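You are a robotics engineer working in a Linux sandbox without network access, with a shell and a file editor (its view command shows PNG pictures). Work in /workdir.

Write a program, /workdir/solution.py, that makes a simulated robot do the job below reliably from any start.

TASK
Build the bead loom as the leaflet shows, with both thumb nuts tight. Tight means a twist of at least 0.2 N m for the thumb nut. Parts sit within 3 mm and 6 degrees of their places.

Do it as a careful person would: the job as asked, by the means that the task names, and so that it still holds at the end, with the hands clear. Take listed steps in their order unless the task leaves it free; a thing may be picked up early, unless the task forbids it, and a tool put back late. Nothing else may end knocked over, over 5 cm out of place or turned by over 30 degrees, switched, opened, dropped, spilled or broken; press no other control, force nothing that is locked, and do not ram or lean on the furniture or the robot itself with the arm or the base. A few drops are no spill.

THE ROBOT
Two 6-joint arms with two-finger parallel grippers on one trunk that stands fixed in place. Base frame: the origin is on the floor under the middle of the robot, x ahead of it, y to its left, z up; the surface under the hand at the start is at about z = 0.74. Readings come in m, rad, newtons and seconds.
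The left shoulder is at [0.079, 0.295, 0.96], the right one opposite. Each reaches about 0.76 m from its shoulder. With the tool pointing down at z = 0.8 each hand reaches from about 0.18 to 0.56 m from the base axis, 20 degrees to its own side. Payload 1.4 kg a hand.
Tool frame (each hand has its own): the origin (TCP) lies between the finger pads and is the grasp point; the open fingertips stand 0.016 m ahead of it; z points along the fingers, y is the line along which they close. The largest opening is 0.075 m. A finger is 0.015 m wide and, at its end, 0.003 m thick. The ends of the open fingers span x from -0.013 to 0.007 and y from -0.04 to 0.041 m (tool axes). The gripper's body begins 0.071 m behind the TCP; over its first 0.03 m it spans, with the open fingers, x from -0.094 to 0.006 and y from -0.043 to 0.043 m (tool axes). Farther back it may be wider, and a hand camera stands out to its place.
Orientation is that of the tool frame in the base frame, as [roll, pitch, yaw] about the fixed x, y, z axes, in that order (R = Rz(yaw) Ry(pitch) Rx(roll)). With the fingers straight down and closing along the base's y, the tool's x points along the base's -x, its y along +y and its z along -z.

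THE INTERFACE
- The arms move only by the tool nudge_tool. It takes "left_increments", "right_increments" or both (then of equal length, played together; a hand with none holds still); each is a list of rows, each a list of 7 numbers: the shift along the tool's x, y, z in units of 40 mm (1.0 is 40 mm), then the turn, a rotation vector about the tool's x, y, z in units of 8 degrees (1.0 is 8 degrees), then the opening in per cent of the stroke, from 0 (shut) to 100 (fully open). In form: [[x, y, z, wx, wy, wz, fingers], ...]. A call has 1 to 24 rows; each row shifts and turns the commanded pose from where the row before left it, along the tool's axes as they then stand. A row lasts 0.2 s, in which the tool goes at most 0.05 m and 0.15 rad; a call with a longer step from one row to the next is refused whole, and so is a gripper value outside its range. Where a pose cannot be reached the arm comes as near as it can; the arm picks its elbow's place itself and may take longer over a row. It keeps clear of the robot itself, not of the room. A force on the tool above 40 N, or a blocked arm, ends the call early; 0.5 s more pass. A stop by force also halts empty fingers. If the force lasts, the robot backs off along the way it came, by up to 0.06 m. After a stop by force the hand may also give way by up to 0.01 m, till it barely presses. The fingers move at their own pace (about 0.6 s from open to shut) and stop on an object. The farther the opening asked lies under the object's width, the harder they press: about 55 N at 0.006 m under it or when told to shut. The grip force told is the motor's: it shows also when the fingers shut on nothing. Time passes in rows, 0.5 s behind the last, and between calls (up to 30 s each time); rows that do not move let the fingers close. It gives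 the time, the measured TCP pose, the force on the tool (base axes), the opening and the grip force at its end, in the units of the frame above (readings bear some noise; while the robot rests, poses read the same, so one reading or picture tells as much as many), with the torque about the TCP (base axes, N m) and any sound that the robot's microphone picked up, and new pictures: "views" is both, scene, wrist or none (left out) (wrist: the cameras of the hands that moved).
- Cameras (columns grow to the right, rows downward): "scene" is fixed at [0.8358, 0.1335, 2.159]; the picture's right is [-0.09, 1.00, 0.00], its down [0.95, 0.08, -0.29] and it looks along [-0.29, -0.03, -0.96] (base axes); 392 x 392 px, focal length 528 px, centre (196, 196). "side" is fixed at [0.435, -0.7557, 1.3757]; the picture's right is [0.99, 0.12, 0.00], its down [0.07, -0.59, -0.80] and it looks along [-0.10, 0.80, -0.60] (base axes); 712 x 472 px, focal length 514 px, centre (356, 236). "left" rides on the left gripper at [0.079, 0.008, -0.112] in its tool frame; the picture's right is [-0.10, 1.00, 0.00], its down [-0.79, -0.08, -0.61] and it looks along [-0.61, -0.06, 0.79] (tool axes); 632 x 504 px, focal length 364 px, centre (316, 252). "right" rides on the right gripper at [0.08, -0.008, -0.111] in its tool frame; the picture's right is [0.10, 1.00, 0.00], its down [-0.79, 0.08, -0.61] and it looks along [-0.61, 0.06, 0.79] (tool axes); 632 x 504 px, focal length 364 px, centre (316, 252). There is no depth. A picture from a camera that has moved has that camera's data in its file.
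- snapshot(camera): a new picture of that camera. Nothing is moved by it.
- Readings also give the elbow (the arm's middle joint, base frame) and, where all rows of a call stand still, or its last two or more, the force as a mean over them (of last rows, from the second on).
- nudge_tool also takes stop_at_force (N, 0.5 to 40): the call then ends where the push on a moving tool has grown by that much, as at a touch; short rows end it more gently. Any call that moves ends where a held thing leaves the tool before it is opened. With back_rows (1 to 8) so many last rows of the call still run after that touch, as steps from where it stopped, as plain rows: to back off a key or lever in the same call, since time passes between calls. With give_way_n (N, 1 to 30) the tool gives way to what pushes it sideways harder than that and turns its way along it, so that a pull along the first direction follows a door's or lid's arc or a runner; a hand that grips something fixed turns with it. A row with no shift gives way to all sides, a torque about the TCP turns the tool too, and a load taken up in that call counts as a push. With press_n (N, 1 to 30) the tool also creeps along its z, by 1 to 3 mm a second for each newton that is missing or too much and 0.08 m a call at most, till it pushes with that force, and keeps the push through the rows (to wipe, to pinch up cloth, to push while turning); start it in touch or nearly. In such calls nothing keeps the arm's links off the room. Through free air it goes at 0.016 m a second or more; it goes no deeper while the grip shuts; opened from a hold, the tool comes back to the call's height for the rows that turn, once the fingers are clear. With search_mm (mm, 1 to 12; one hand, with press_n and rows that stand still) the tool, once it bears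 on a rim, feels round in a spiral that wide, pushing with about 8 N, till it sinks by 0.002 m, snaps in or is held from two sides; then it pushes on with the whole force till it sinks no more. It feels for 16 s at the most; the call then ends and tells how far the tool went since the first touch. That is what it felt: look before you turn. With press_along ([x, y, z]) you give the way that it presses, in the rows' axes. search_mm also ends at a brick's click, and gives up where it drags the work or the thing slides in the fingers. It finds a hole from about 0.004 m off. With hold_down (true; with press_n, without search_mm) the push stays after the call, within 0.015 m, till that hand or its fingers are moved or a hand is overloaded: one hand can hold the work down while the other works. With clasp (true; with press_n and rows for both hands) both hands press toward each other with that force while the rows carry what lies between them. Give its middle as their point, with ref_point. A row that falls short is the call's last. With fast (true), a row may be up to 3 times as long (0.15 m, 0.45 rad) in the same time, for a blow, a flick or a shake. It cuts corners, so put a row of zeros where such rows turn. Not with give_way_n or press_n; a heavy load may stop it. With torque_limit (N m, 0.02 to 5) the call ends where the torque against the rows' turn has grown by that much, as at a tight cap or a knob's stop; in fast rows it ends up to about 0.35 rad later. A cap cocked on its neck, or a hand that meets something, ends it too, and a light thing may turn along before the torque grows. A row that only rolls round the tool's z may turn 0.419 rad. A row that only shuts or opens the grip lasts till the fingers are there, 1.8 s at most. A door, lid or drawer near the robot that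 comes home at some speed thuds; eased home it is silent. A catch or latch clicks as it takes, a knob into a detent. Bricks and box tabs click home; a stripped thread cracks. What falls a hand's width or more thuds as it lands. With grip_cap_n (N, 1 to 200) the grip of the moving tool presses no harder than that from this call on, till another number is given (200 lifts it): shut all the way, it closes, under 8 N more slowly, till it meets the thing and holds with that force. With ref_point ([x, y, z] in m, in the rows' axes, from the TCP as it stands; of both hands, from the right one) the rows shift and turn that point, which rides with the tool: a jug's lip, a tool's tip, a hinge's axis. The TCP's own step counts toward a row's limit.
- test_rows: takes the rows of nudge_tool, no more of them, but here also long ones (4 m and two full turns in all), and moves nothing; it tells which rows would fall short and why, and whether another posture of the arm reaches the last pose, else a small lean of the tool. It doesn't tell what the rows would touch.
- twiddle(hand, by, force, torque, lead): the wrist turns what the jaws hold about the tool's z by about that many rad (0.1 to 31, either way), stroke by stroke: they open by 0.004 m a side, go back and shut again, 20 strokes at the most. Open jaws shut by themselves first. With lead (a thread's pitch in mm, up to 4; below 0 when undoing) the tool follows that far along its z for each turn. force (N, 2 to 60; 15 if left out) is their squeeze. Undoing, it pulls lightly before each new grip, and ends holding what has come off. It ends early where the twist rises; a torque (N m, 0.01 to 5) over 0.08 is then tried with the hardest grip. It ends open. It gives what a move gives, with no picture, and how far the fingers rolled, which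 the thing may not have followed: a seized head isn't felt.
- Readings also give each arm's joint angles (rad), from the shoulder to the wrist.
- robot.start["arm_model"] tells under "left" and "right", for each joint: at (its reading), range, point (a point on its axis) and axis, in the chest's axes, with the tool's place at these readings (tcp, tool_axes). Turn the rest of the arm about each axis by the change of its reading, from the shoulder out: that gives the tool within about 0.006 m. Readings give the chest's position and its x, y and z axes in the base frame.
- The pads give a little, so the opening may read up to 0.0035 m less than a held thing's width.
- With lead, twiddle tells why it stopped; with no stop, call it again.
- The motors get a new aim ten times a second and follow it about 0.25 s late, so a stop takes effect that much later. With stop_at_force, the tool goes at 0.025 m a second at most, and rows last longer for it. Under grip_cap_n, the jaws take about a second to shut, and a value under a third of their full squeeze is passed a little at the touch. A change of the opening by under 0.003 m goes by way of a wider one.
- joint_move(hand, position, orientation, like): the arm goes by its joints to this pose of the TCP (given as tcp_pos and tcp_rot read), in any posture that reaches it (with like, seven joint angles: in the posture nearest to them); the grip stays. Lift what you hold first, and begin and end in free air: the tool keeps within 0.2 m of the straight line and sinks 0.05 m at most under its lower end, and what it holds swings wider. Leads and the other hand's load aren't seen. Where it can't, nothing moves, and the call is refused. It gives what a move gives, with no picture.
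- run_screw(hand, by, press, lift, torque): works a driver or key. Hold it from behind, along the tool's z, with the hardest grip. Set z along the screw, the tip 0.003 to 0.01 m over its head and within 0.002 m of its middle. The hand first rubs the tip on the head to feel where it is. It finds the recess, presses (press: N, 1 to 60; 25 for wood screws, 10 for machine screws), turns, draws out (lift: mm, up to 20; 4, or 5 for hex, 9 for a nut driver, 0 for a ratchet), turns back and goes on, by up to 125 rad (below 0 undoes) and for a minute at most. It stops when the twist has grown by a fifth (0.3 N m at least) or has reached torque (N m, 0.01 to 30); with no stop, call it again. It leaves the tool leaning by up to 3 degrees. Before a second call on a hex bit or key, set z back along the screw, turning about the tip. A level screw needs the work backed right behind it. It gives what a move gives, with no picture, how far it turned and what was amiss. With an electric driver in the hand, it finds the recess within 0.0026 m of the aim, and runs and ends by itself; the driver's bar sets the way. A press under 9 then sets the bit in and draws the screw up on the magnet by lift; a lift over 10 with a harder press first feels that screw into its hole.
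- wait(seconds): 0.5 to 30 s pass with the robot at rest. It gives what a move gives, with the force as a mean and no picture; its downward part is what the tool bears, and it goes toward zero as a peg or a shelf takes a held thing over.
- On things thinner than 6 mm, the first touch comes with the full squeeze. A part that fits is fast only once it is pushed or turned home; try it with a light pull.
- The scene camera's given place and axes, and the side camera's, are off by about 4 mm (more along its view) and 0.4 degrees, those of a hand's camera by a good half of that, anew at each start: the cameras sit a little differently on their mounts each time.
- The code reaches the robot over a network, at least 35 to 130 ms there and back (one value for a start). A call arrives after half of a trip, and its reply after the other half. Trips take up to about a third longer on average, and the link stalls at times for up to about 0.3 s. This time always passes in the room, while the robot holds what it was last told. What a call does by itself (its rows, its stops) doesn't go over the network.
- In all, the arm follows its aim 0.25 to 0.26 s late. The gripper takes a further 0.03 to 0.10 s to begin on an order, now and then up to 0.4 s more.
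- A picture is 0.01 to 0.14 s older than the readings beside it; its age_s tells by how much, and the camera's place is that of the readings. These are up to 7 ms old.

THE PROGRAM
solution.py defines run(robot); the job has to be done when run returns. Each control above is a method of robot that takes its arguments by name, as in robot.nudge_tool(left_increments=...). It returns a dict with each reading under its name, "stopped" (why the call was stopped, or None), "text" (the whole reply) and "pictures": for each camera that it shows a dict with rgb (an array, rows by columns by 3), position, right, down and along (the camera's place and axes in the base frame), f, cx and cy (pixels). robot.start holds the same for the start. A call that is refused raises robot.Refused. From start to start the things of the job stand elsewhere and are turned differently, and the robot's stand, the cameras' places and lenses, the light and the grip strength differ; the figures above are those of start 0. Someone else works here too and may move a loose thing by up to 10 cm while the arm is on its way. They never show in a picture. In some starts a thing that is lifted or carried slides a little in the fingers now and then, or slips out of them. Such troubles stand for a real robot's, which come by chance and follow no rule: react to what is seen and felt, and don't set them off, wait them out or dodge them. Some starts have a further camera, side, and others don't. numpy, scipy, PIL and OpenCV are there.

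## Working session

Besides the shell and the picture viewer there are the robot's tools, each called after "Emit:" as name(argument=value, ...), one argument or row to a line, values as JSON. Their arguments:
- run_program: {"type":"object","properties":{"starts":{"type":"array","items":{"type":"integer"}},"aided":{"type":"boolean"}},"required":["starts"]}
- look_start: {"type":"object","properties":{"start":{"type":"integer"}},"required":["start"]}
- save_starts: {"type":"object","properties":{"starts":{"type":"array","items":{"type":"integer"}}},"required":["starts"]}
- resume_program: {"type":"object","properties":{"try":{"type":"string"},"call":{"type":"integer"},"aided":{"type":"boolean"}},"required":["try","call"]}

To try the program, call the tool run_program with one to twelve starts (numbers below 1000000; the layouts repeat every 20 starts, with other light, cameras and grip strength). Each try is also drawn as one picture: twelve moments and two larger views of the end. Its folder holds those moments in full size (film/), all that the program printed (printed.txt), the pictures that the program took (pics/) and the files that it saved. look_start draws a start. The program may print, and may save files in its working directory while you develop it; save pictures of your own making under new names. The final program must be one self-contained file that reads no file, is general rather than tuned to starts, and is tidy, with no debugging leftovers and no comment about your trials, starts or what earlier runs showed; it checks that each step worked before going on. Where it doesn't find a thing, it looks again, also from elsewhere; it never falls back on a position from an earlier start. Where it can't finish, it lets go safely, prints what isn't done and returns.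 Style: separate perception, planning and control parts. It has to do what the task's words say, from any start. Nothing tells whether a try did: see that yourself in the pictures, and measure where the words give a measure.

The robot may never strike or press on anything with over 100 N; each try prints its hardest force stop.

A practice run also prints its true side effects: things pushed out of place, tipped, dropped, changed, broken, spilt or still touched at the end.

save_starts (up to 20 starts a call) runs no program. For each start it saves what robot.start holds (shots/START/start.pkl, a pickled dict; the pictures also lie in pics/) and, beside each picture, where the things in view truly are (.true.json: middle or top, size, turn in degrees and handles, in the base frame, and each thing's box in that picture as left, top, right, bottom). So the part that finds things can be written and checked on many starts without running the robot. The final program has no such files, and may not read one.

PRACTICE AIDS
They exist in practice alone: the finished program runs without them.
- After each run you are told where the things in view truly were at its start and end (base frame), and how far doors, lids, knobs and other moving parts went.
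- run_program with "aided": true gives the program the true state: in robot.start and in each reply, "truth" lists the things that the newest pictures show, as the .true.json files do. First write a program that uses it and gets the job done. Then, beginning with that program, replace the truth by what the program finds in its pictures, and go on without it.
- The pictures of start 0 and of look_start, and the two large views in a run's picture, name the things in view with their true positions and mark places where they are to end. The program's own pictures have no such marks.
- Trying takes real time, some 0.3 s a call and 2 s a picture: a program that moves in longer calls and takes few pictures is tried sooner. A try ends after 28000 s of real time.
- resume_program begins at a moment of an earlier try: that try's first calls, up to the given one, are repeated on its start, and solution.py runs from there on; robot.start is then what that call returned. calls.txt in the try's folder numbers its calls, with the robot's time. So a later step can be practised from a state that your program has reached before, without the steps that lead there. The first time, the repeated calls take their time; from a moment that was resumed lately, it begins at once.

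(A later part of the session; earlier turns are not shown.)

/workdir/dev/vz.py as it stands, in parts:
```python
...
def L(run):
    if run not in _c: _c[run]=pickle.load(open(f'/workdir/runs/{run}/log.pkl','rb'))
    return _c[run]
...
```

```bash
cd /workdir; ls; ls dev runs; wc -l dev/*.py; cat solution.py; cat runs/005_start17/out.txt
```

```text
__pycache__
dev
mont.py
pics
runs
shots
solution.py
start0
view
dev:
__pycache__
ba.pkl
ba.py
kin.py
kin0.py
models.py
t1.py
t2.py
t3.py
t4.py
vis.py
vz.py

runs:
002_start0
003_start0
004_start0
004_start12
004_start17
004_start6
005_start17
005_start4
  103 dev/ba.py
   74 dev/kin.py
   39 dev/kin0.py
   63 dev/models.py
   14 dev/t1.py
   12 dev/t2.py
   30 dev/t3.py
   23 dev/t4.py
  118 dev/vis.py
   17 dev/vz.py
  493 total
import sys,time,pickle,os
sys.path.insert(0,'/workdir/dev')
from ba import *
def run(robot):
    r=robot.start
    log=[]; out=open('out.txt','w')
    S={n:build(n,d) for n,d in D0.items()}
    cmd={h:tcp(r,h) for h in SIGN}
    objs=truth_poses(r['truth'] if isinstance(r['truth'],list) else r['truth']['things'])
    def go(h,B,g=100,still=1,tag='',step=0.045,**kw):
        nonlocal r
        rows=rows_to(cmd[h],B,g,step,0.14)+[[0]*6+[g]]*still
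        while len(rows)>24:
            robot.nudge_tool(**{h+'_increments':rows[:24]}); rows=rows[24:]
        r=robot.nudge_tool(**{h+'_increments':rows},**kw)
        cmd[h]=B
        E=tcp(r,h)
        print(tag,h,B[:3,3]*1000,'err',(E-B)[:3,3]*1000,'F',r[h+'_wrist_force'],r[h+'_width'],r[h+'_gripper_force'],r['stopped'],r['clock'],file=out,flush=True)
        log.append((h,tag,B,r))
    def snap(c,tag):
        x=robot.snapshot(camera=c); log.append((c,tag,cmd.get(c),{**r,**x}))
    def true(h):
        pic=Pic(r['pictures'][h]); cam,q,n=fit_cam(pic,pic.cam,objs,S,h); print('fit',q,n,file=out)
        return cam@inv(cam_mount(h))
    def servo(h,G,g,n=2):
        for k in range(n):
            go(h,cmd[h]@inv(true(h))@G,g,views='wrist',tag='servo')
    go('left',T(tool_rot(0,-15),[0.36,0.36,0.93]))
    go('right',T(tool_rot(0,-15),[0.36,-0.36,0.93]))
    for g in (100,75,50,30,14,0):
        for h in SIGN: go(h,cmd[h],g,still=4,tag='finger',views='wrist')
    # right hand shown to the left camera
    go('left',T(tool_rot(-75,25),[0.33,0.10,0.99]),0)
    for hd,g in ((0,100),(30,100),(60,100),(100,100),(0,0),(-45,0)):
        go('right',T(tool_rot(hd,0),[0.33,-0.07,0.91]),g,still=3); snap('left','hand')
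    go('left',T(tool_rot(-75,25),[0.33,0.16,0.99]),100)
    ch=max([M for n,M in objs if n=='cheek' and M[1,3]<0],key=lambda M:M[1,3])
    G=ch@T(tool_rot(0,10),[-0.015,0,0.066])
    go('right',T(p=[0,0,0.06])@G,40,views='wrist')
    servo('right',T(p=[0,0,0.04])@G,40)
    go('right',T(p=[0,0,-0.04])@cmd['right'],40,views='wrist',step=0.015,tag='down')
    servo('right',G,40,1)
    go('right',cmd['right'],0,still=5,views='wrist',tag='shut')
    go('right',T(p=[0,0,0.09])@cmd['right'],0,views='wrist',step=0.015,tag='lift')
    go('left',T(tool_rot(-75,35),[0.33,0.08,0.96]),100)
    for hd,z in ((0,0.96),(40,0.96),(80,0.96),(100,0.96),(0,1.0),(90,1.0)):
        go('right',T(tool_rot(hd,10),[0.35,-0.06,z]),0,still=2,views='wrist',tag='held'); snap('left','shown')
    go('right',T(tool_rot(0,10),[0.33,-0.3,0.96]),0)
    # push the base by a stud
    b=[M for n,M in objs if n=='base'][0]
    st=max([b@T(p=[s*0.082,0,0]) for s in (1,-1)],key=lambda M:M[1,3])
    G=T(tool_rot(-10,15),st[:3,3]+[0,0,0.04])
    go('left',T(p=[0,0,0.08])@G,50,views='wrist')
    servo('left',T(p=[0,0,0.04])@G,50)
    go('left',T(p=[0,0,-0.04])@cmd['left'],50,views='wrist',step=0.015,tag='down')
    go('left',cmd['left'],0,still=5,views='wrist',tag='shut')
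    for k in range(6):
        go('left',T(p=[0,0.012,0])@cmd['left'],0,step=0.006,tag='pull',still=2)
    go('left',cmd['left'],50,still=4,views='wrist',tag='open')
    go('left',T(p=[0,0,0.1])@cmd['left'],50,views='wrist')
    pickle.dump(log,open('log.pkl','wb'))
 left [360. 360. 930.] err [ 0.4 -2.7  0.6] F [-3.3, -0.4, -0.7] 0.075 0.1 None 2.0
 right [ 360. -360.  930.] err [-1.5  2.1  0.9] F [-4.1, 0.1, -1.4] 0.0749 0.1 None 4.2
finger left [360. 360. 930.] err [-0.5 -2.5  1. ] F [-2.8, -0.6, -0.5] 0.075 0.0 None 5.7
finger right [ 360. -360.  930.] err [-2.1  1.6  1.8] F [-2.6, 0.3, -1.1] 0.0749 0.1 None 7.2
finger left [360. 360. 930.] err [-0.3 -2.3  1.1] F [-3.3, 0.1, -0.8] 0.0561 0.0 None 9.0
finger right [ 360. -360.  930.] err [-1.9  1.2  1.5] F [-3.5, 0.5, -1.6] 0.0561 0.1 None 10.7
finger left [360. 360. 930.] err [-0.1 -2.   1.1] F [-3.3, -0.5, -0.1] 0.038 0.1 None 12.5
finger right [ 360. -360.  930.] err [-1.6  1.3  1.5] F [-4.3, 0.4, -0.1] 0.0382 0.1 None 14.2
finger left [360. 360. 930.] err [-0.6 -2.2  1.6] F [-3.5, -0.6, 0.1] 0.023 0.1 None 16.0
finger right [ 360. -360.  930.] err [-1.4  1.3  1.9] F [-3.7, 0.7, -1.3] 0.0229 0.0 None 17.8
finger left [360. 360. 930.] err [-0.4 -2.2  1.7] F [-1.8, -0.3, -0.3] 0.0097 0.1 None 19.5
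finger right [ 360. -360.  930.] err [-1.2  1.4  1.9] F [-2.7, -0.5, -1.1] 0.0111 0.1 None 21.2
finger left [360. 360. 930.] err [-0.3 -2.4  1.7] F [-2.8, -0.3, -0.3] 0.0003 39.9 None 22.8
finger right [ 360. -360.  930.] err [-1.1  1.3  2. ] F [-2.5, 0.4, -0.7] 0.0 40.3 None 24.6
 left [330. 100. 990.] err [ 1.6  2.8 -4. ] F [3.1, -1.6, 2.0] 0.0003 40.0 None 27.5
 right [330. -70. 910.] err [-6.7 -2.9  2.2] F [-3.3, -2.4, -0.6] 0.0751 0.0 None 30.0
 right [330. -70. 910.] err [-1.5 -1.3  2.5] F [-2.2, -2.9, -1.0] 0.0751 0.2 None 32.0
 right [330. -70. 910.] err [-0.2 -0.2  2.6] F [0.1, 0.0, 0.7] 0.0751 0.1 None 34.0
 right [330. -70. 910.] err [ 0.  0. -1.] F [1.8, 1.0, 1.1] 0.0751 0.0 None 35.2
 right [330. -70. 910.] err [-2.   2.3 -4.4] F [3.3, 1.9, 0.7] 0.0 38.2 None 39.0
 right [330. -70. 910.] err [-1.3  1.9 -3.3] F [2.1, 1.5, -0.2] 0.0 38.9 None 41.4
 left [330. 160. 990.] err [ 6.9 -2.  -0.5] F [2.7, -1.6, 2.1] 0.0748 0.0 None 42.6
 right [ 355.52 -217.44  882.  ] err [-63.92   4.94  -0.2 ] F [2.3, 1.1, 0.4] 0.0299 0.0 None 45.2
fit 0.7021582499837961 756
servo right [ 418.45 -192.49  861.01] err [-67.15 -27.31  -0.71] F [-3.3, -0.8, 0.1] 0.0299 0.0 None 46.8
fit 0.6649405755700329 818
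servo right [ 425.3  -187.19  859.81] err [-64.   -30.41   0.49] F [-2.3, 0.0, 0.2] 0.0299 0.1 None 48.0
down right [ 425.3  -187.19  819.81] err [-54.7  -27.71   7.39] F [-0.9, 1.3, 2.2] 0.0299 0.1 None 49.4
fit 0.6597464880607423 623
servo right [ 416.76 -194.4   811.28] err [-55.96 -23.9    6.32] F [0.6, 1.2, 1.6] 0.0299 0.0 None 50.4
shut right [ 416.76 -194.4   811.28] err [-55.96 -23.4    6.12] F [-0.5, 0.5, 2.5] 0.0113 51.9 None 52.3
lift right [ 416.76 -194.4   901.28] err [-63.86 -25.8   -9.98] F [0.1, 0.1, -2.3] 0.0113 52.2 None 54.3
 left [330.  80. 960.] err [0.7 4.7 5.9] F [1.0, -0.3, 0.8] 0.0748 0.0 None 55.4
held right [350. -60. 960.] err [ -1.9 -10.2   0.2] F [-2.4, -2.7, -2.1] 0.0113 52.4 None 57.8
held right [350. -60. 960.] err [ -0.9 -16.6   0.8] F [-2.3, -2.1, -2.5] 0.0113 51.8 None 59.8
held right [350. -60. 960.] err [  0.3 -15.3   0.8] F [-1.5, -2.1, -1.8] 0.0113 52.2 None 61.8
held right [350. -60. 960.] err [  3.5 -13.6   0.6] F [-1.6, -2.2, -1.3] 0.0113 52.0 None 63.4
held right [ 350.  -60. 1000.] err [-3.4 -7.3  0.2] F [-3.7, -3.0, -2.6] 0.0113 51.8 None 67.0
held right [ 350.  -60. 1000.] err [  2.4 -13.8  -0.2] F [-1.6, -1.8, -2.1] 0.0113 52.7 None 70.5
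 right [ 330. -300.  960.] err [-92.7  23.8   0.4] F [1.4, 0.1, 1.6] 0.0113 52.7 None 73.7
 left [466.28 128.8  860.  ] err [-0.78 -2.1   3.2 ] F [-4.2, 2.4, -0.4] 0.0376 0.1 None 76.2
fit 0.7047869647610112 622
servo left [466.87 129.48 821.57] err [-1.27 -0.58  8.73] F [0.0, -0.4, 1.9] 0.0376 0.0 None 77.2
fit 0.6558561774465088 487
servo left [467.67 127.88 815.9 ] err [ 1.33 -0.98  9.5 ] F [1.2, -0.5, 0.8] 0.0376 0.0 None 78.2
down left [467.67 127.88 775.9 ] err [ 3.43 -1.08 10.7 ] F [-1.1, -0.5, 2.0] 0.0376 0.0 None 79.6
shut left [467.67 127.88 775.9 ] err [ 3.83 -1.38 10.6 ] F [-1.1, 0.1, 4.7] 0.0056 52.1 None 81.7
pull left [467.67 139.88 775.9 ] err [  4.43 -11.88  10.5 ] F [1.2, -3.9, 5.9] 0.0056 52.4 None 83.3
pull left [467.67 151.88 775.9 ] err [  4.73 -22.68  10.7 ] F [0.9, -6.4, 5.3] 0.0057 51.7 None 84.8
pull left [467.67 163.88 775.9 ] err [  6.83 -25.78  11.  ] F [2.9, -6.8, 5.4] 0.0055 52.3 None 86.4
pull left [467.67 175.88 775.9 ] err [ 10.23 -24.28  10.8 ] F [1.7, -5.7, 4.6] 0.0055 52.0 None 87.9
pull left [467.67 187.88 775.9 ] err [ 10.83 -29.28  10.7 ] F [0.7, -7.7, 4.7] 0.0055 51.6 None 89.5
pull left [467.67 199.88 775.9 ] err [ 11.83 -30.28  10.8 ] F [2.0, -7.3, 4.1] 0.0055 51.5 None 91.0
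open left [467.67 199.88 775.9 ] err [  8.63 -14.08   6.2 ] F [2.6, -2.2, 0.3] 0.0381 0.9 None 92.7
 left [467.67 199.88 875.9 ] err [-0.37 -3.78 -7.2 ] F [-1.1, 0.2, -0.9] 0.0375 0.2 None 94.1
```

```bash
cd /workdir; cat dev/kin.py; cat dev/vis.py; cat dev/models.py; cat mont.py; cat dev/vz.py
```

```text
import numpy as np
from scipy.spatial.transform import Rotation as Ro
SIGN={'left':1.0,'right':-1.0}
LO=np.array([-2.58309,-1.53589,0.03491,-1.53589,0.03491,-2.05949])
HI=np.array([3.01942,2.05949,3.05433,1.53589,3.10669,2.05949])
def Rx(a): c,s=np.cos(a),np.sin(a); return np.array([[1,0,0],[0,c,-s],[0,s,c]])
def Ry(a): c,s=np.cos(a),np.sin(a); return np.array([[c,0,s],[0,1,0],[-s,0,c]])
def Rz(a): c,s=np.cos(a),np.sin(a); return np.array([[c,-s,0],[s,c,0],[0,0,1]])
DOWN=np.diag([-1.,1,-1])
def T(R=np.eye(3),p=(0,0,0)):
    M=np.eye(4); M[:3,:3]=R; M[:3,3]=p; return M
def inv(M): return T(M[:3,:3].T,-M[:3,:3].T@M[:3,3])
def chain(h,q):
    s=SIGN[h]
    A1=T(Rz(-s*q[0]),[0.06,0.3*s,0.96])
    A2=A1@T(Ry(q[1]),[0.02,0,0])
    A3=A2@T(Ry(q[2]-np.pi/2),[0,0,0.264])
    A4=A3@T(Ry(q[3]-np.pi/2),[0.245,0,0.06])
    A5=A4@T(Rx(s*(q[4]-np.pi/2)),[0,0,-0.074])
    A6=A5@T(Rz(s*q[5]))
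    E=A6@T(DOWN,[-0.044,0,-0.1663])
    ax=[-s*A1[:3,2],A2[:3,1],A3[:3,1],A4[:3,1],s*A5[:3,0],s*A6[:3,2]]
    return [A1,A2,A3,A4,A5,A6],ax,E
def fk(h,q):
    return chain(h,q)[2]
def jac(h,q):
    A,ax,E=chain(h,q)
    return np.array([np.r_[np.cross(a,E[:3,3]-F[:3,3]),a] for F,a in zip(A,ax)]).T
def ik(h,E):
    s=SIGN[h]
    W=E[:3,3]-E[:3,:3]@[0.044,0,0.1663]-[0.06,0.3*s,0.96]
    az=np.arctan2(W[1],W[0])
    R=Rz(-az)@E[:3,:3]@DOWN
    pitch,lean,roll=Ro.from_matrix(R).as_euler('YXZ')
    j4=np.array([np.hypot(W[0],W[1])-0.02,W[2]])+0.074*np.array([np.sin(pitch),np.cos(pitch)])
    L2=np.hypot(0.245,0.06); d=np.linalg.norm(j4)
    c=(d*d-0.264**2-L2**2)/(2*0.264*L2)
    if abs(c)>1: return None
    bend=np.arccos(c)
    q2=np.arctan2(j4[0],j4[1])-np.arctan2(L2*np.sin(bend),0.264+L2*c)
    q3=bend+np.arctan2(0.06,0.245)
    return np.array([-s*az,q2,q3,pitch+np.pi-q2-q3,np.pi/2+s*lean,s*roll])
def tcp(r,h): return T(Ro.from_euler('xyz',r[h+'_tcp_rot']).as_matrix(),r[h+'_tcp_pos'])
def joints(r,h): return np.array(r[h+'_joint angles'])[[0,1,3,4,5,6]]
def rows_to(A,B,g,step=0.035,turn=0.12,n=None):
    rv=Ro.from_matrix(A[:3,:3].T@B[:3,:3]).as_rotvec(); dp=B[:3,3]-A[:3,3]
    n=n or int(max(1,np.ceil(np.linalg.norm(dp)/step),np.ceil(np.linalg.norm(rv)/turn)))
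    R=A[:3,:3].copy(); rows=[]
    for i in range(n):
        rows.append([float(v) for v in list(R.T@dp/n/0.04)+list(rv/n/np.radians(8))+[g]])
        R=R@Ro.from_rotvec(rv/n).as_matrix()
    return rows
if __name__=='__main__':
    import pickle
    np.set_printoptions(precision=4,suppress=True,linewidth=200)
    for i in range(6):
        s=pickle.load(open(f'/workdir/shots/{i}/start.pkl','rb'))
        for h in SIGN:
            q=joints(s,h); E=tcp(s,h)
            print(h,(fk(h,q)-E)[:3,3]*1000,np.abs(fk(h,q)-E).max(),ik(h,E)-q, np.abs(ik(h,fk(h,q))-q).max())
def cam_mount(h):
    s=SIGN[h]
    R=np.array([[-0.0975*s,0.9952,0],[-0.787,-0.077*s,-0.612],[-0.609,-0.0597*s,0.7908]]).T
    U,_,V=np.linalg.svd(R)
    return T(U@V,[0.0795,0.0079*s,-0.1114])
def tool_rot(head,tilt=0,side=0):
    return Rz(np.radians(head))@Ry(-np.radians(tilt))@Rx(np.radians(side))@DOWN
def look_at(h,P,head,tilt,dist,px=(316,160),side=0):
    R=tool_rot(head,tilt,side); C=cam_mount(h)
    d=np.array([(px[0]-316)/364,(px[1]-252)/364,1]); d/=np.linalg.norm(d)
    return T(R,np.array(P)-R@(C[:3,3]+C[:3,:3]@d*dist))
def reachable(h,E,m=0.05):
    q=ik(h,E)
    return q is not None and (q>LO+m).all() and (q<HI-m).all() and q[2]>0.5
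import numpy as np, cv2
from scipy.spatial import ConvexHull
from scipy.spatial.transform import Rotation as Ro
from kin import *
def hull_planes(points,shrink=0.0004):
    eq=ConvexHull(points).equations
    _,i=np.unique(np.round(eq,4),axis=0,return_index=True)
    return eq[np.sort(i)]+[0,0,0,shrink]
def box_pts(lo,hi):
    return np.array([[x,y,z] for x in (lo[0],hi[0]) for y in (lo[1],hi[1]) for z in (lo[2],hi[2])],float)
def rect(x0,x1,y0,y1): return [(x0,y0),(x1,y0),(x1,y1),(x0,y1)]
class Shape:
    def __init__(s,counts=None):
        s.S=[]; s.rods=[]; s.solids=[]; s.counts=[]; s.given=counts; s.tags=[]
    def n(s,length,step):
        k=s.given[len(s.counts)] if s.given else int(length/step+0.3)
        s.counts.append(k); return k
    def edge(s,a,b,n1,n2,step=0.003,tag=''):
        a,b=np.array(a,float),np.array(b,float); L=np.linalg.norm(b-a); k=s.n(L,step)
        for i in range(k): s.S.append(np.r_[a+(b-a)*(i+.5)/k,(b-a)/L,n1,n2]); s.tags.append(tag)
    def prism(s,outline,lo,hi,F=np.eye(4),step=0.003,faces=(0,1),posts=True,tag=''):
        P=np.array(outline,float); R=F[:3,:3]; X=lambda p,w:R@[p[0],p[1],w]+F[:3,3]
        D=np.roll(P,-1,0)-P; N=np.c_[D[:,1],-D[:,0],0*D[:,0]]/np.linalg.norm(D,axis=1)[:,None]@R.T
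        for i in range(len(P)):
            j=(i+1)%len(P)
            for f in faces: s.edge(X(P[i],(lo,hi)[f]),X(P[j],(lo,hi)[f]),N[i],R[:,2]*(2*f-1),step,tag)
            if posts: s.edge(X(P[i],lo),X(P[i],hi),N[i-1],N[i],step,tag)
    def block(s,lo,hi): s.solids.append(hull_planes(box_pts(lo,hi)))
    def lathe(s,profile,F=np.eye(4),step=0.003,rings=None,solid=True,tag=''):
        P=np.array(profile,float); R=F[:3,:3]
        D=np.diff(P,axis=0); N=np.c_[D[:,1],-D[:,0]]/np.linalg.norm(D,axis=1)[:,None]
        for i in range(1,len(P)-1):
            if rings is not None and i not in rings: continue
            k=max(10,s.n(2*np.pi*P[i,0],step))
                u=R@[np.cos(a),np.sin(a),0]; w=R[:,2]
                s.S.append(np.r_[F[:3,3]+u*P[i,0]+w*P[i,1],np.cross(w,u),u*N[i-1,0]+w*N[i-1,1],u*N[i,0]+w*N[i,1]]); s.tags.append(tag)
        for i in range(len(D)):
            if abs(D[i,0])<1e-9 and D[i,1]>0:
                k=s.n(D[i,1],step)
                for z in P[i,1]+D[i,1]*(np.arange(k)+.5)/max(k,1): s.rods.append(np.r_[F[:3,3]+R[:,2]*z,R[:,2],P[i,0]])
                if solid:
                    a=np.arange(12)*np.pi/6
                    s.solids.append(hull_planes(np.array([[P[i,0]*np.cos(t),P[i,0]*np.sin(t),z] for t in a for z in P[i:i+2,1]])@R.T+F[:3,3],0.0002))
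    def done(s):
        s.S=np.array(s.S).reshape(-1,12); s.rods=np.array(s.rods).reshape(-1,7); return s
    def samples(s,eye):
        "points, tangents, facing flags as seen from eye (shape frame)"
        P,Tn=s.S[:,:3],s.S[:,3:6]
        v=eye-P; v/=np.linalg.norm(v,axis=1)[:,None]
        f1=(v*s.S[:,6:9]).sum(1); f2=(v*s.S[:,9:]).sum(1)
        ok=np.maximum(f1,f2)>0.03
        sil=np.minimum(f1,f2)<0
        if len(s.rods):
            C,A,r=s.rods[:,:3],s.rods[:,3:6],s.rods[:,6:]
            v=eye-C; v-=A*(v*A).sum(1)[:,None]; d=np.linalg.norm(v,axis=1)[:,None]; v/=d
            k=np.minimum(r/d,1); side=np.cross(A,v)*np.sqrt(1-k*k)
            P=np.vstack([P,C+r*(v*k+side),C+r*(v*k-side)]); Tn=np.vstack([Tn,A,A])
            g=(d/np.linalg.norm(eye-C,axis=1)[:,None]>0.15)[:,0]
            ok=np.r_[ok,g,g]; sil=np.r_[sil,g,g]
        return P,Tn,ok,sil
def blocked(P,eye,solids):
    if not solids or not len(P): return np.zeros(len(P),bool)
    E=np.vstack(solids); at=np.cumsum([0]+[len(x) for x in solids[:-1]])
    a=E[:,:3]@eye+E[:,3]; b=(P-eye)@E[:,:3].T
    with np.errstate(divide='ignore',invalid='ignore'): t=-a/b
    t0=np.maximum.reduceat(np.where(b<0,t,-np.inf),at,axis=1); t1=np.minimum.reduceat(np.where(b>0,t,np.inf),at,axis=1)
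    return ((np.maximum(t0,0)<np.minimum(t1,1))).any(1)
def moved(solids,M):
    I=inv(M); return [e@I for e in solids]
def cam_of(p):
    R=np.array([p['right'],p['down'],p['along']]).T; U,_,V=np.linalg.svd(R)
    return T(U@V,p['position'])
class Pic:
    def __init__(s,p):
        s.rgb=p['rgb']; s.f=p['f']; s.c=np.array([p['cx']-.5,p['cy']-.5]); s.cam=cam_of(p)
        s.im=cv2.GaussianBlur(s.rgb.astype(np.float32),(0,0),0.6)
    def proj(s,Xc): return Xc[...,:2]/Xc[...,2:]*s.f+s.c
    def ray(s,uv): return np.r_[(np.array(uv,float)-s.c)/s.f,1]
    def search(s,uv,nrm,R,K=3):
        t=np.arange(-R-1,R+1.01,0.5); tang=np.c_[-nrm[:,1],nrm[:,0]]
        prof=0
        for k in (-1.5,0,1.5):
            G=(uv[:,None]+t[None,:,None]*nrm[:,None]+k*tang[:,None]).astype(np.float32)
            prof=prof+cv2.remap(s.im,G[...,0],G[...,1],cv2.INTER_LINEAR,borderMode=cv2.BORDER_REPLICATE)/3
        g=np.linalg.norm(prof[:,2:]-prof[:,:-2],axis=2); t=t[1:-1]
        pk=(g[:,1:-1]>g[:,:-2])&(g[:,1:-1]>=g[:,2:])
        sc=np.where(pk,g[:,1:-1],0); idx=np.argsort(-sc,axis=1)[:,:K]
        take=lambda a:np.take_along_axis(a,idx,1)
        a,b,c=take(g[:,:-2]),take(g[:,1:-1]),take(g[:,2:])
        off=t[1:-1][idx]+0.5*np.clip(0.5*(a-c)/np.minimum(a-2*b+c,-1e-6),-1,1)
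        return off,take(sc)
def visible(pic,shape,M,solids):
    "M: shape->camera; solids in camera frame"
    eye=inv(M)[:3,3]; P,Tn,ok,sil=shape.samples(eye)
    X=P@M[:3,:3].T+M[:3,3]; ok=ok&(X[:,2]>0.03)
    X[~ok,2]=1; uv=pic.proj(X); h,w=pic.rgb.shape[:2]
    ok&=(uv[:,0]>4)&(uv[:,0]<w-5)&(uv[:,1]>4)&(uv[:,1]<h-5)
    d=pic.proj(X+1e-3*Tn@M[:3,:3].T)-uv; L=np.linalg.norm(d,axis=1)
    ok&=L>0.25e-3*pic.f/X[:,2]
    i=np.flatnonzero(ok); i=i[~blocked(X[i],np.zeros(3),solids)]
    return i,X[i],uv[i],np.c_[-d[i,1],d[i,0]]/L[i,None],sil[i]
def twist(x): return T(Ro.from_rotvec(x[3:]).as_matrix(),x[:3])
def fingers(width,m=0.003):
    out=[]
    for s in (1,-1):
        y=width/2
        pts=[[x,s*(y+dy),z] for x,dy,z in [(0.007+m,-m,0.016+m),(0.007+m,0.003+m,0.016+m),(-0.013-m,-m,0.016+m),(-0.013-m,0.003+m,0.016+m),(0.008+m,-m,-0.075),(0.008+m,0.033+m,-0.05),(0.008+m,0.033+m,-0.075),(-0.097-m,-m,-0.055),(-0.097-m,0.02,-0.055),(-0.097,-m,-0.075)]]
        out.append(hull_planes(np.array(pts),0))
    out.append(hull_planes(box_pts([-0.097,-0.05,-0.15],[0.011,0.05,-0.057]),0))
    return out
def draw(pic,items,solids,s=2,box=None):
    im=cv2.resize(pic.rgb[:,:,::-1],None,fx=s,fy=s,interpolation=cv2.INTER_CUBIC)
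    for shape,M in items:
        i,X,uv,n,sil=visible(pic,shape,M,solids)
        for p,k in zip(uv,sil): cv2.circle(im,tuple(int(v) for v in ((p+.5)*s-.5)*16),16 if s>1 else 8,(0,255,0) if k else (255,128,0),-1,cv2.LINE_AA,4)
    if box: im=im[int(box[1]*s):int(box[3]*s),int(box[0]*s):int(box[2]*s)]
    return im
from vis import *
XZ=T(np.array([[1,0,0],[0,0,-1],[0,1,0.]]))   # outline in x,z ; extrusion along -y
AX=T(np.array([[0,0,1],[1,0,0],[0,1,0.]]))    # lathe axis along x
D0=dict(
 base=dict(L=175,W=63.85,H=16.4,mx=125.2,ml=20.45,my=45,mw=6.4,sx=82.1,sr=2.9,sh=51.2,px=24,pr=3.4,ph=47.6),
 stand=dict(L=39.9,W=44.9,H=15.1),
 cheek=dict(x0=-57.9,x1=-29.9,x2=-0.1,x3=39.9,ht=11.3,h1=71.4,h2=47.35,n1=-15,w1=3.3,d1=57.5,n2=21.1,w2=4.3,d2=29.4,t=5.9,c=2,tl=20,td=13),
 rest=dict(L=50,W=47.9,H=22.2,fl=4.2,wi=41.15,wo=49.1),
 roller=dict(r=11,b=37.3,j=3.8,k0=52.7,k1=62.05,kr=9.8),
 reed=dict(r=5.6,b=37.2,j=2.8,e=54.3),
 bar=dict(L=50.9,W=10.95,H=9.2,r=3.4),
 nut=dict(r=12.85,h=12.7,h0=4.2,rc=7,rh=3.3,c=1),
 spool=dict(r=16.95,h=35.4,f=2.6,rb=16.2,rh=4.0),
)
def build(name,d,counts=None):
    s=Shape(counts); g=type('G',(),{k:v/1000 for k,v in d.items()})
    if name=='base':
        s.prism(rect(-g.L,g.L,-g.W,g.W),0,g.H,step=0.005); s.block([-g.L,-g.W,0],[g.L,g.W,g.H])
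        for a in (1,-1):
            for b in (1,-1): s.prism(rect(a*g.mx-g.ml,a*g.mx+g.ml,b*g.my-g.mw,b*g.my+g.mw)[::-1],0,g.H,faces=(1,),posts=False)
            s.lathe([(0,g.H),(g.sr,g.H),(g.sr,g.sh-0.001),(g.sr-0.001,g.sh),(0,g.sh)],T(p=[a*g.sx,0,0]),rings=(3,))
            s.lathe([(0,g.H),(g.pr,g.H),(g.pr,g.ph-0.0015),(g.pr-0.0015,g.ph),(0,g.ph)],T(p=[a*g.px,0,0]),rings=(1,3))
    if name=='stand':
        s.prism(rect(-g.L,g.L,-g.W,g.W),0,g.H,step=0.004); s.block([-g.L,-g.W,0],[g.L,g.W,g.H])
    if name=='cheek':
        def notch(n,w,d,h): return [(n+w+g.c,h),(n+w,h-g.c),(n+w,d),(n-w,d),(n-w,h-g.c),(n-w-g.c,h)]
        o=[(g.x0,0),(-g.tl,0),(-g.tl,-g.td),(g.tl,-g.td),(g.tl,0),(g.x3,0),(g.x3,g.h2)]+notch(g.n2,g.w2,g.d2,g.h2)+[(g.x2,g.h2),(g.x2,g.h1)]+notch(g.n1,g.w1,g.d1,g.h1)+[(g.x1,g.h1),(g.x1,g.ht),(g.x0,g.ht)]
        s.prism(o,-g.t,g.t,XZ)
        for x0,x1,z0,z1 in [(g.x0,g.x3,0,g.ht),(g.x1,g.x3,-0*g.td,g.d2),(-g.tl,g.tl,-g.td,g.ht),(g.x1,g.n1-g.w1,0,g.h1),(g.x1,g.x2,0,g.d1),(g.n1+g.w1,g.x2,0,g.h1),(g.x1,g.n2-g.w2,0,g.h2),(g.n2+g.w2,g.x3,0,g.h2)]:
            s.block([x0,-g.t,z0],[x1,g.t,z1])
    if name=='rest':
        s.prism(rect(-g.wi,g.wi,-g.W,g.W),0,g.fl,step=0.004,posts=False); s.block([-g.wi,-g.W,0],[g.wi,g.W,g.fl])
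        for a in (1,-1):
            x=sorted([a*g.wi,a*g.wo]); s.prism(rect(*x,-g.W,g.W),0,g.H,step=0.004); s.block([x[0],-g.W,0],[x[1],g.W,g.H])
    if name=='roller':
        s.lathe([(0,-g.k1),(g.kr,-g.k1),(g.kr,-g.k0),(g.j,-g.k0),(g.j,-g.b),(g.r,-g.b),(g.r,g.b),(g.j,g.b),(g.j,g.k0),(g.kr,g.k0),(g.kr,g.k1),(0,g.k1)],AX,rings=(1,2,5,6,9,10))
    if name=='reed':
        s.lathe([(0,-g.e),(g.j,-g.e),(g.j,-g.b),(g.r,-g.b),(g.r,g.b),(g.j,g.b),(g.j,g.e),(0,g.e)],AX,rings=(1,3,4,6))
    if name=='bar':
        s.prism(rect(-g.L,g.L,-g.W,g.W),0,g.H); s.block([-g.L,-g.W,0],[g.L,g.W,g.H])
        s.lathe([(g.W,g.H),(g.r,g.H),(g.r,0)],step=0.0015)
    if name=='nut':
        s.lathe([(0,0),(g.rc,0),(g.rc,g.h0),(g.r,g.h0),(g.r,g.h),(g.rh,g.h),(g.rh,0)],rings=(1,3,4,5),step=0.002)
    if name=='spool':
        s.lathe([(0,0),(g.r,0),(g.r,g.f),(g.rb,g.f),(g.rb,g.h-g.f),(g.r,g.h-g.f),(g.r,g.h),(g.rh,g.h),(g.rh,0)],rings=(1,5,6,7),step=0.002)
    return s.done()
def truth_poses(things):
    "dev only: true poses in my shape frames"
    out=[]; ch=[]; ro=[]
    for t in things:
        c=np.array(t['centre']); y=np.radians(t['yaw']); n=t['name']
        if 'base' in n: out.append(('base',T(Rz(y),[c[0],c[1],.74])))
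        if n=='loom cheek': M=T(Rz(y),[c[0],c[1],.756])@T(p=[0.009,0,0]); out.append(('cheek',M)); ch.append(M)
        if n=='warp roller': M=T(Rz(y+np.pi/2),c); out.append(('roller',M)); ro.append(M)
        if 'reed' in n: out.append(('reed',T(Rz(y+np.pi/2),c)))
        if 'bar' in n: out.append(('bar',T(Rz(y+np.pi/2),[c[0],c[1],.74])))
        if 'nut' in n: out.append(('nut',T(p=[c[0],c[1],.74])))
        if 'spool' in n: out.append(('spool',T(p=[c[0],c[1],.74])))
    for a,b in zip(ch[::2],ch[1::2]):
        M=a.copy(); M[:3,3]=(a[:3,3]+b[:3,3])/2; M[2,3]=.74; out.append(('stand',M))
    for M in ro:
        M=M@T(p=[0,-0.024,0]); M[2,3]=.74; out.append(('rest',M))
    return out
import sys, cv2, numpy as np
def mont(files, cols, out, scale=1.0, crop=None, label=True):
    ims=[]
    for f in files:
        im=cv2.imread(f) if isinstance(f,str) else f
        if im is None: continue
        if crop: im=im[crop[1]:crop[3],crop[0]:crop[2]]
        im=cv2.resize(im,None,fx=scale,fy=scale,interpolation=cv2.INTER_CUBIC if scale>1 else cv2.INTER_AREA)
        if label and isinstance(f,str): cv2.putText(im,f[-28:],(3,12),0,0.4,(0,255,255),1)
        ims.append(im)
    h=max(i.shape[0] for i in ims); w=max(i.shape[1] for i in ims)
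    rows=(len(ims)+cols-1)//cols
    M=np.zeros((rows*h,cols*w,3),np.uint8)
    for k,i in enumerate(ims):
        M[k//cols*h:k//cols*h+i.shape[0],k%cols*w:k%cols*w+i.shape[1]]=i
    cv2.imwrite(out,M)
if __name__=='__main__':
    import argparse
    p=argparse.ArgumentParser(); p.add_argument('files',nargs='+'); p.add_argument('-c',type=int,default=3); p.add_argument('-s',type=float,default=1); p.add_argument('-o',default='/workdir/view/m.png'); p.add_argument('--crop',type=int,nargs=4)
    a=p.parse_args(); mont(a.files,a.c,a.o,a.s,a.crop)
import pickle,cv2,numpy as np,sys
sys.path.insert(0,'/workdir')
from mont import mont
_c={}
def L(run):
    if run not in _c: _c[run]=pickle.load(open(f'/workdir/runs/{run}/log.pkl','rb'))
    return _c[run]
def crop(im,cx,cy,w,h,s,gamma=1.0,rot=False,grid=False):
    x0=max(0,int(cx-w/2)); y0=max(0,int(cy-h/2))
    c=im[y0:y0+h,x0:x0+w,::-1]
    c=(255*(c/255.)**gamma).astype(np.uint8)
    c=cv2.resize(c,None,fx=s,fy=s,interpolation=cv2.INTER_CUBIC)
    if rot: c=cv2.rotate(c,cv2.ROTATE_180)
    if grid:
        for x in range((x0//20+1)*20,x0+w,20): cv2.line(c,(int((x-x0+.5)*s),0),(int((x-x0+.5)*s),6),(255,255,0),1); cv2.putText(c,str(x),(int((x-x0)*s)-10,18),0,0.4,(255,255,0),1)
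        for y in range((y0//20+1)*20,y0+h,20): cv2.line(c,(0,int((y-y0+.5)*s)),(6,int((y-y0+.5)*s)),(255,255,0),1); cv2.putText(c,str(y),(8,int((y-y0)*s)+6),0,0.4,(255,255,0),1)
    return c
```

View /workdir/start0/pics/000_side.png

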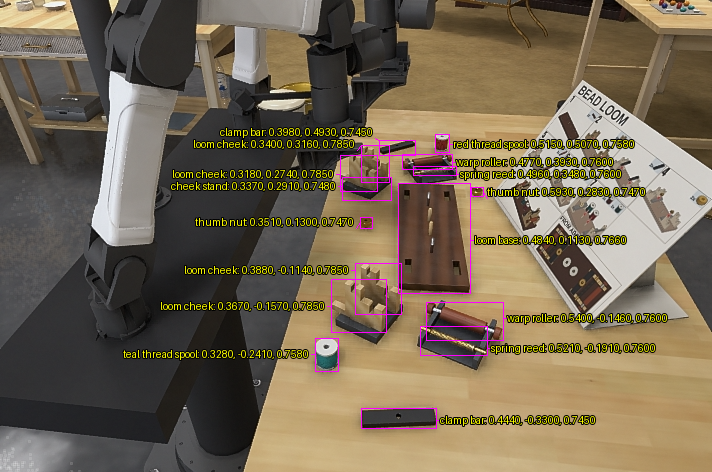

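```bash
cd /workdir/dev; cat ba.py | head -60; cat /workdir/runs/005_start4/out.txt | cut -c1-150 | sed -n 14,70p; python -c "
from vz import *
for run in ('005_start17','005_start4'):
  for i,(h,tag,B,r) in enumerate(L(run)):
    t=r['text']
    import re
    lines=[l for l in t.split('\n') if not re.match(r'^(clock|left_|right_|chest)',l) and l.strip()]
    s=' | '.join(lines)
    if 'reach' in s or 'short' in s or 'clear' in s: print(run,i,h,tag,s[:400])
"
```

```text
from models import *
from vz import *
import json, scipy.sparse as sp, copy
from scipy.sparse.linalg import spsolve
np.set_printoptions(precision=2,suppress=True,linewidth=200)
def scene(start): return truth_poses(json.load(open(f'/workdir/shots/{start}/pics/000_scene.true.json'))['things'])
def skewJ(X,n,f):
    "d(n.proj)/d(twist applied to X in camera frame)"
    g=np.c_[n[:,0],n[:,1],-(n*X[:,:2]).sum(1)/X[:,2]]*(f/X[:,2:])
    return np.c_[g,np.cross(X,g)],g
def assoc(off,st,pred,sig):
    w=np.minimum(st,25)/25*np.exp(-0.5*((off-pred[:,None])/sig)**2)*(st>2.5)
    k=w.argmax(1); i=np.arange(len(k))
    return off[i,k],w[i,k]/(w.sum(1)+0.05)*np.minimum(st[i,k],25)/25
def gather(pic,cam,objs,S,h,R,use=None,width=0.075,maxd=0.45):
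    C=inv(cam); items=[(k,n,C@M) for k,(n,M) in enumerate(objs)]
    items=[x for x in items if np.linalg.norm(x[2][:3,3])<0.6]
    sol=sum([moved(S[n].solids,M) for k,n,M in items],[])+moved(fingers(width,0.002),inv(cam_mount(h)))
    out=[]
    for k,n,M in items:
        if use and n not in use: continue
        i,X,uv,nr,sil=visible(pic,S[n],M,sol)
        m=X[:,2]<maxd
        if m.sum()<5: continue
        i,X,uv,nr,sil=i[m],X[m],uv[m],nr[m],sil[m]
        out.append((k,n,i,X,uv,nr,sil)+pic.search(uv,nr,R))
    return out
def fit_cam(pic,cam,objs,S,h,sched=((28,(12,9,7,5,4,3)),(10,(3,2.5,2,1.5,1)),(4,(1,1,0.8)))):
    for R,sigs in sched:
        G=gather(pic,cam,objs,S,h,R,use=('base','stand','rest','bar','spool','roller','nut'))
        X,uv,nr,sil,off,st=[np.concatenate([g[j] for g in G]) for j in range(3,9)]
        J,_=skewJ(X,nr,pic.f); x=np.zeros(6)
        if R>20: st=st*(sil[:,None])*(st>12)
        for sg in sigs:
            for it in range(2):
                y,w=assoc(off,st,J@x,sg)
                x=np.linalg.solve(J.T@(J*w[:,None])/sg**2+np.diag([1/.005**2]*3+[1/.03**2]*3),J.T@(w*y)/sg**2)
        cam=cam@inv(twist(x))
    return cam,w.sum()/len(w),len(w)
def adjust(views,scenes,D,free,iters=6,R=4,sg=1.0,verbose=True):
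    "views: dict(pic,cam,start,h)"
    for it in range(iters):
        S={n:build(n,d) for n,d in D.items()}
        Sd={(n,k):build(n,{**D[n],k:D[n][k]+0.01},S[n].counts) for n,k in free}
        col={}; 
        def C(key,m):
            if key not in col: col[key]=(sum(v[1] for v in col.values()),m)
            return col[key][0]
        rows=[];cols=[];vals=[];Y=[];W=[];N=0
        for vi,v in enumerate(views):
            objs=scenes[v['start']]; pic=v['pic']; ws=0; nn=0
            for k,n,i,X,uv,nr,sil,off,st in gather(pic,v['cam'],objs,S,v['h'],R,width=v.get('width',0.075),maxd=0.36):
                y,w=assoc(off,st,np.zeros(len(i)),sg); J,g=skewJ(X,nr,pic.f); ws+=w.sum(); nn+=len(w)
                M=inv(v['cam'])@objs[k][1]; Xo=(X-M[:3,3])@M[:3,:3]; go=g@M[:3,:3]
                blocks=[(C(('cam',vi),6),J),(C(('obj',v['start'],k),6),np.c_[go,np.cross(Xo,go)])]
                eye=inv(M)[:3,3]
                for key in free:
                    if key[0]==n: blocks.append((C(key,1),((Sd[key].samples(eye)[0][i]-Xo)*go).sum(1)[:,None]/0.01))
                for c0,B in blocks:
                    rows.append(np.repeat(np.arange(len(i))+N,B.shape[1])); cols.append(np.tile(np.arange(B.shape[1])+c0,len(i))); vals.append(B.ravel())
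finger right [ 360. -360.  930.] err [-0.6  0.1  0.9] F [-1.9, 0.2, -1.4] 0.0 40.1 None 25.1
 left [330. 100. 990.] err [ 1.8  3.6 -2.6] F [1.7, -0.9, 1.9] 0.0 40.1 None 28.1
 right [330. -70. 910.] err [-6.9 -3.4  3.1] F [-2.8, -2.5, -0.5] 0.0751 0.0 None 30.7
 right [330. -70. 910.] err [-1.6 -1.1  3. ] F [-2.4, -2.1, -1.3] 0.0751 0.1 None 32.8
 right [330. -70. 910.] err [-0.8 -0.3  2.6] F [-0.2, -0.6, 0.9] 0.0751 0.0 None 34.9
 right [330. -70. 910.] err [ 3.4 -0.5  0.8] F [3.5, 1.5, -0.2] 0.0751 0.0 None 36.1
 right [330. -70. 910.] err [-2.6  1.7 -3.3] F [2.6, 2.5, 0.6] 0.0001 39.6 None 40.0
 right [330. -70. 910.] err [-3.4  1.4 -3.2] F [2.9, 1.9, -0.9] 0.0001 39.8 None 42.5
 left [330. 160. 990.] err [ 5.6 -1.4 -0.6] F [2.4, -1.0, 1.4] 0.075 0.1 None 43.7
 right [ 382.01 -170.69  882.  ] err [-48.61  -8.31  -1.4 ] F [3.3, 1.5, 0.3] 0.0301 0.1 None 45.7
fit 0.3907369962458687 685
servo right [ 430.38 -150.09  867.09] err [-46.18 -34.51   1.31] F [-4.7, -0.3, 0.0] 0.0301 0.1 None 47.4
fit 0.7334091738363049 755
servo right [ 427.02 -144.76  861.82] err [-43.42 -37.64   1.18] F [-3.3, -0.7, 0.3] 0.0301 0.1 None 48.4
down right [ 427.02 -144.76  821.82] err [-36.32 -34.74   8.28] F [0.4, 0.3, 0.8] 0.0301 0.2 None 49.8
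fit 0.6808853499280644 556
servo right [ 418.88 -146.32  815.22] err [-36.18 -29.98   6.88] F [0.4, -0.4, 1.3] 0.0301 0.0 None 50.9
shut right [ 418.88 -146.32  815.22] err [-35.78 -29.98   6.68] F [1.4, 0.5, 3.4] 0.0115 52.6 None 52.9
lift right [ 418.88 -146.32  905.22] err [-42.58 -32.28 -11.42] F [0.0, 0.1, -1.4] 0.0115 51.6 None 54.9
 left [330.  80. 960.] err [0.4 4.1 6.3] F [-0.1, -0.8, 0.8] 0.075 0.0 None 56.1
held right [350. -60. 960.] err [ -0.5 -10.7  -1.7] F [-0.6, -2.8, -2.1] 0.0115 51.6 None 57.9
held right [350. -60. 960.] err [ -2.  -17.3  -0.3] F [-3.1, -2.4, -1.2] 0.0115 52.1 None 60.0
held right [350. -60. 960.] err [  0.1 -16.3   0. ] F [-2.2, -1.9, -1.0] 0.0115 51.4 None 62.0
held right [350. -60. 960.] err [  3.2 -13.6  -0.3] F [-1.9, -2.7, -1.6] 0.0115 51.8 None 63.7
held right [ 350.  -60. 1000.] err [-1.9 -8.3 -0.4] F [-2.7, -2.4, -2.1] 0.0115 51.6 None 67.4
held right [ 350.  -60. 1000.] err [  1.9 -14.2   0.3] F [-2.4, -2.0, -2.3] 0.0115 52.0 None 70.9
 right [ 330. -300.  960.] err [-90.   22.9   1.6] F [0.1, 1.3, 1.9] 0.0115 51.9 None 74.2
 left [463.85 129.69 860.  ] err [-1.25 -2.79  2.8 ] F [-3.2, 2.4, -0.4] 0.0382 0.1 None 76.8
fit 0.785116924728489 623
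servo left [464.71 131.48 821.59] err [-0.91 -0.98  8.31] F [-0.3, -1.4, 1.3] 0.0382 0.1 None 77.8
fit 0.7521370183095883 517
servo left [465.18 129.3  816.06] err [-0.08 -1.1   5.84] F [0.8, -0.7, 1.4] 0.0382 0.0 None 78.8
down left [465.18 129.3  776.06] err [ 1.92 -2.2  10.44] F [0.5, -0.8, 2.5] 0.0382 0.0 None 80.2
shut left [465.18 129.3  776.06] err [ 2.62 -2.    9.94] F [-1.4, 0.0, 4.6] 0.0052 51.6 None 82.4
pull left [465.18 141.3  776.06] err [  3.42 -12.6   10.34] F [1.9, -2.9, 5.5] 0.0053 52.1 None 84.0
pull left [465.18 153.3  776.06] err [  3.62 -23.2   10.44] F [1.8, -6.1, 6.1] 0.0056 51.7 None 85.6
pull left [465.18 165.3  776.06] err [  6.42 -25.3   10.44] F [1.8, -5.9, 4.7] 0.0056 51.5 None 87.2
pull left [465.18 177.3  776.06] err [  9.82 -24.1   10.44] F [1.9, -5.6, 5.2] 0.0056 51.4 None 88.8
pull left [465.18 189.3  776.06] err [ 10.02 -27.9   10.74] F [1.8, -7.5, 3.3] 0.0056 51.8 None 90.4
pull left [465.18 201.3  776.06] err [ 10.52 -29.2   10.54] F [2.5, -7.6, 4.8] 0.0056 51.9 None 92.0
open left [465.18 201.3  776.06] err [  7.92 -12.8    7.14] F [0.4, -3.3, 0.9] 0.0379 1.6 None 93.8
 left [465.18 201.3  876.06] err [ 0.42 -4.7  -6.46] F [-0.6, -0.1, -0.9] 0.0377 0.0 None 95.1
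005_start17 21 right  right hand out of reach, approached as far as the arm can: row 3 (row 3: the arm would meet the other arm; short by 0.0 m and 0.14 rad) | right joints allow a turn about the tool's z of: [2.618, 0.0]
005_start4 21 right  right hand out of reach, approached as far as the arm can: row 3 (row 3: the arm would meet the other arm; short by 0.0 m and 0.14 rad) | right joints allow a turn about the tool's z of: [2.618, 0.0]
```

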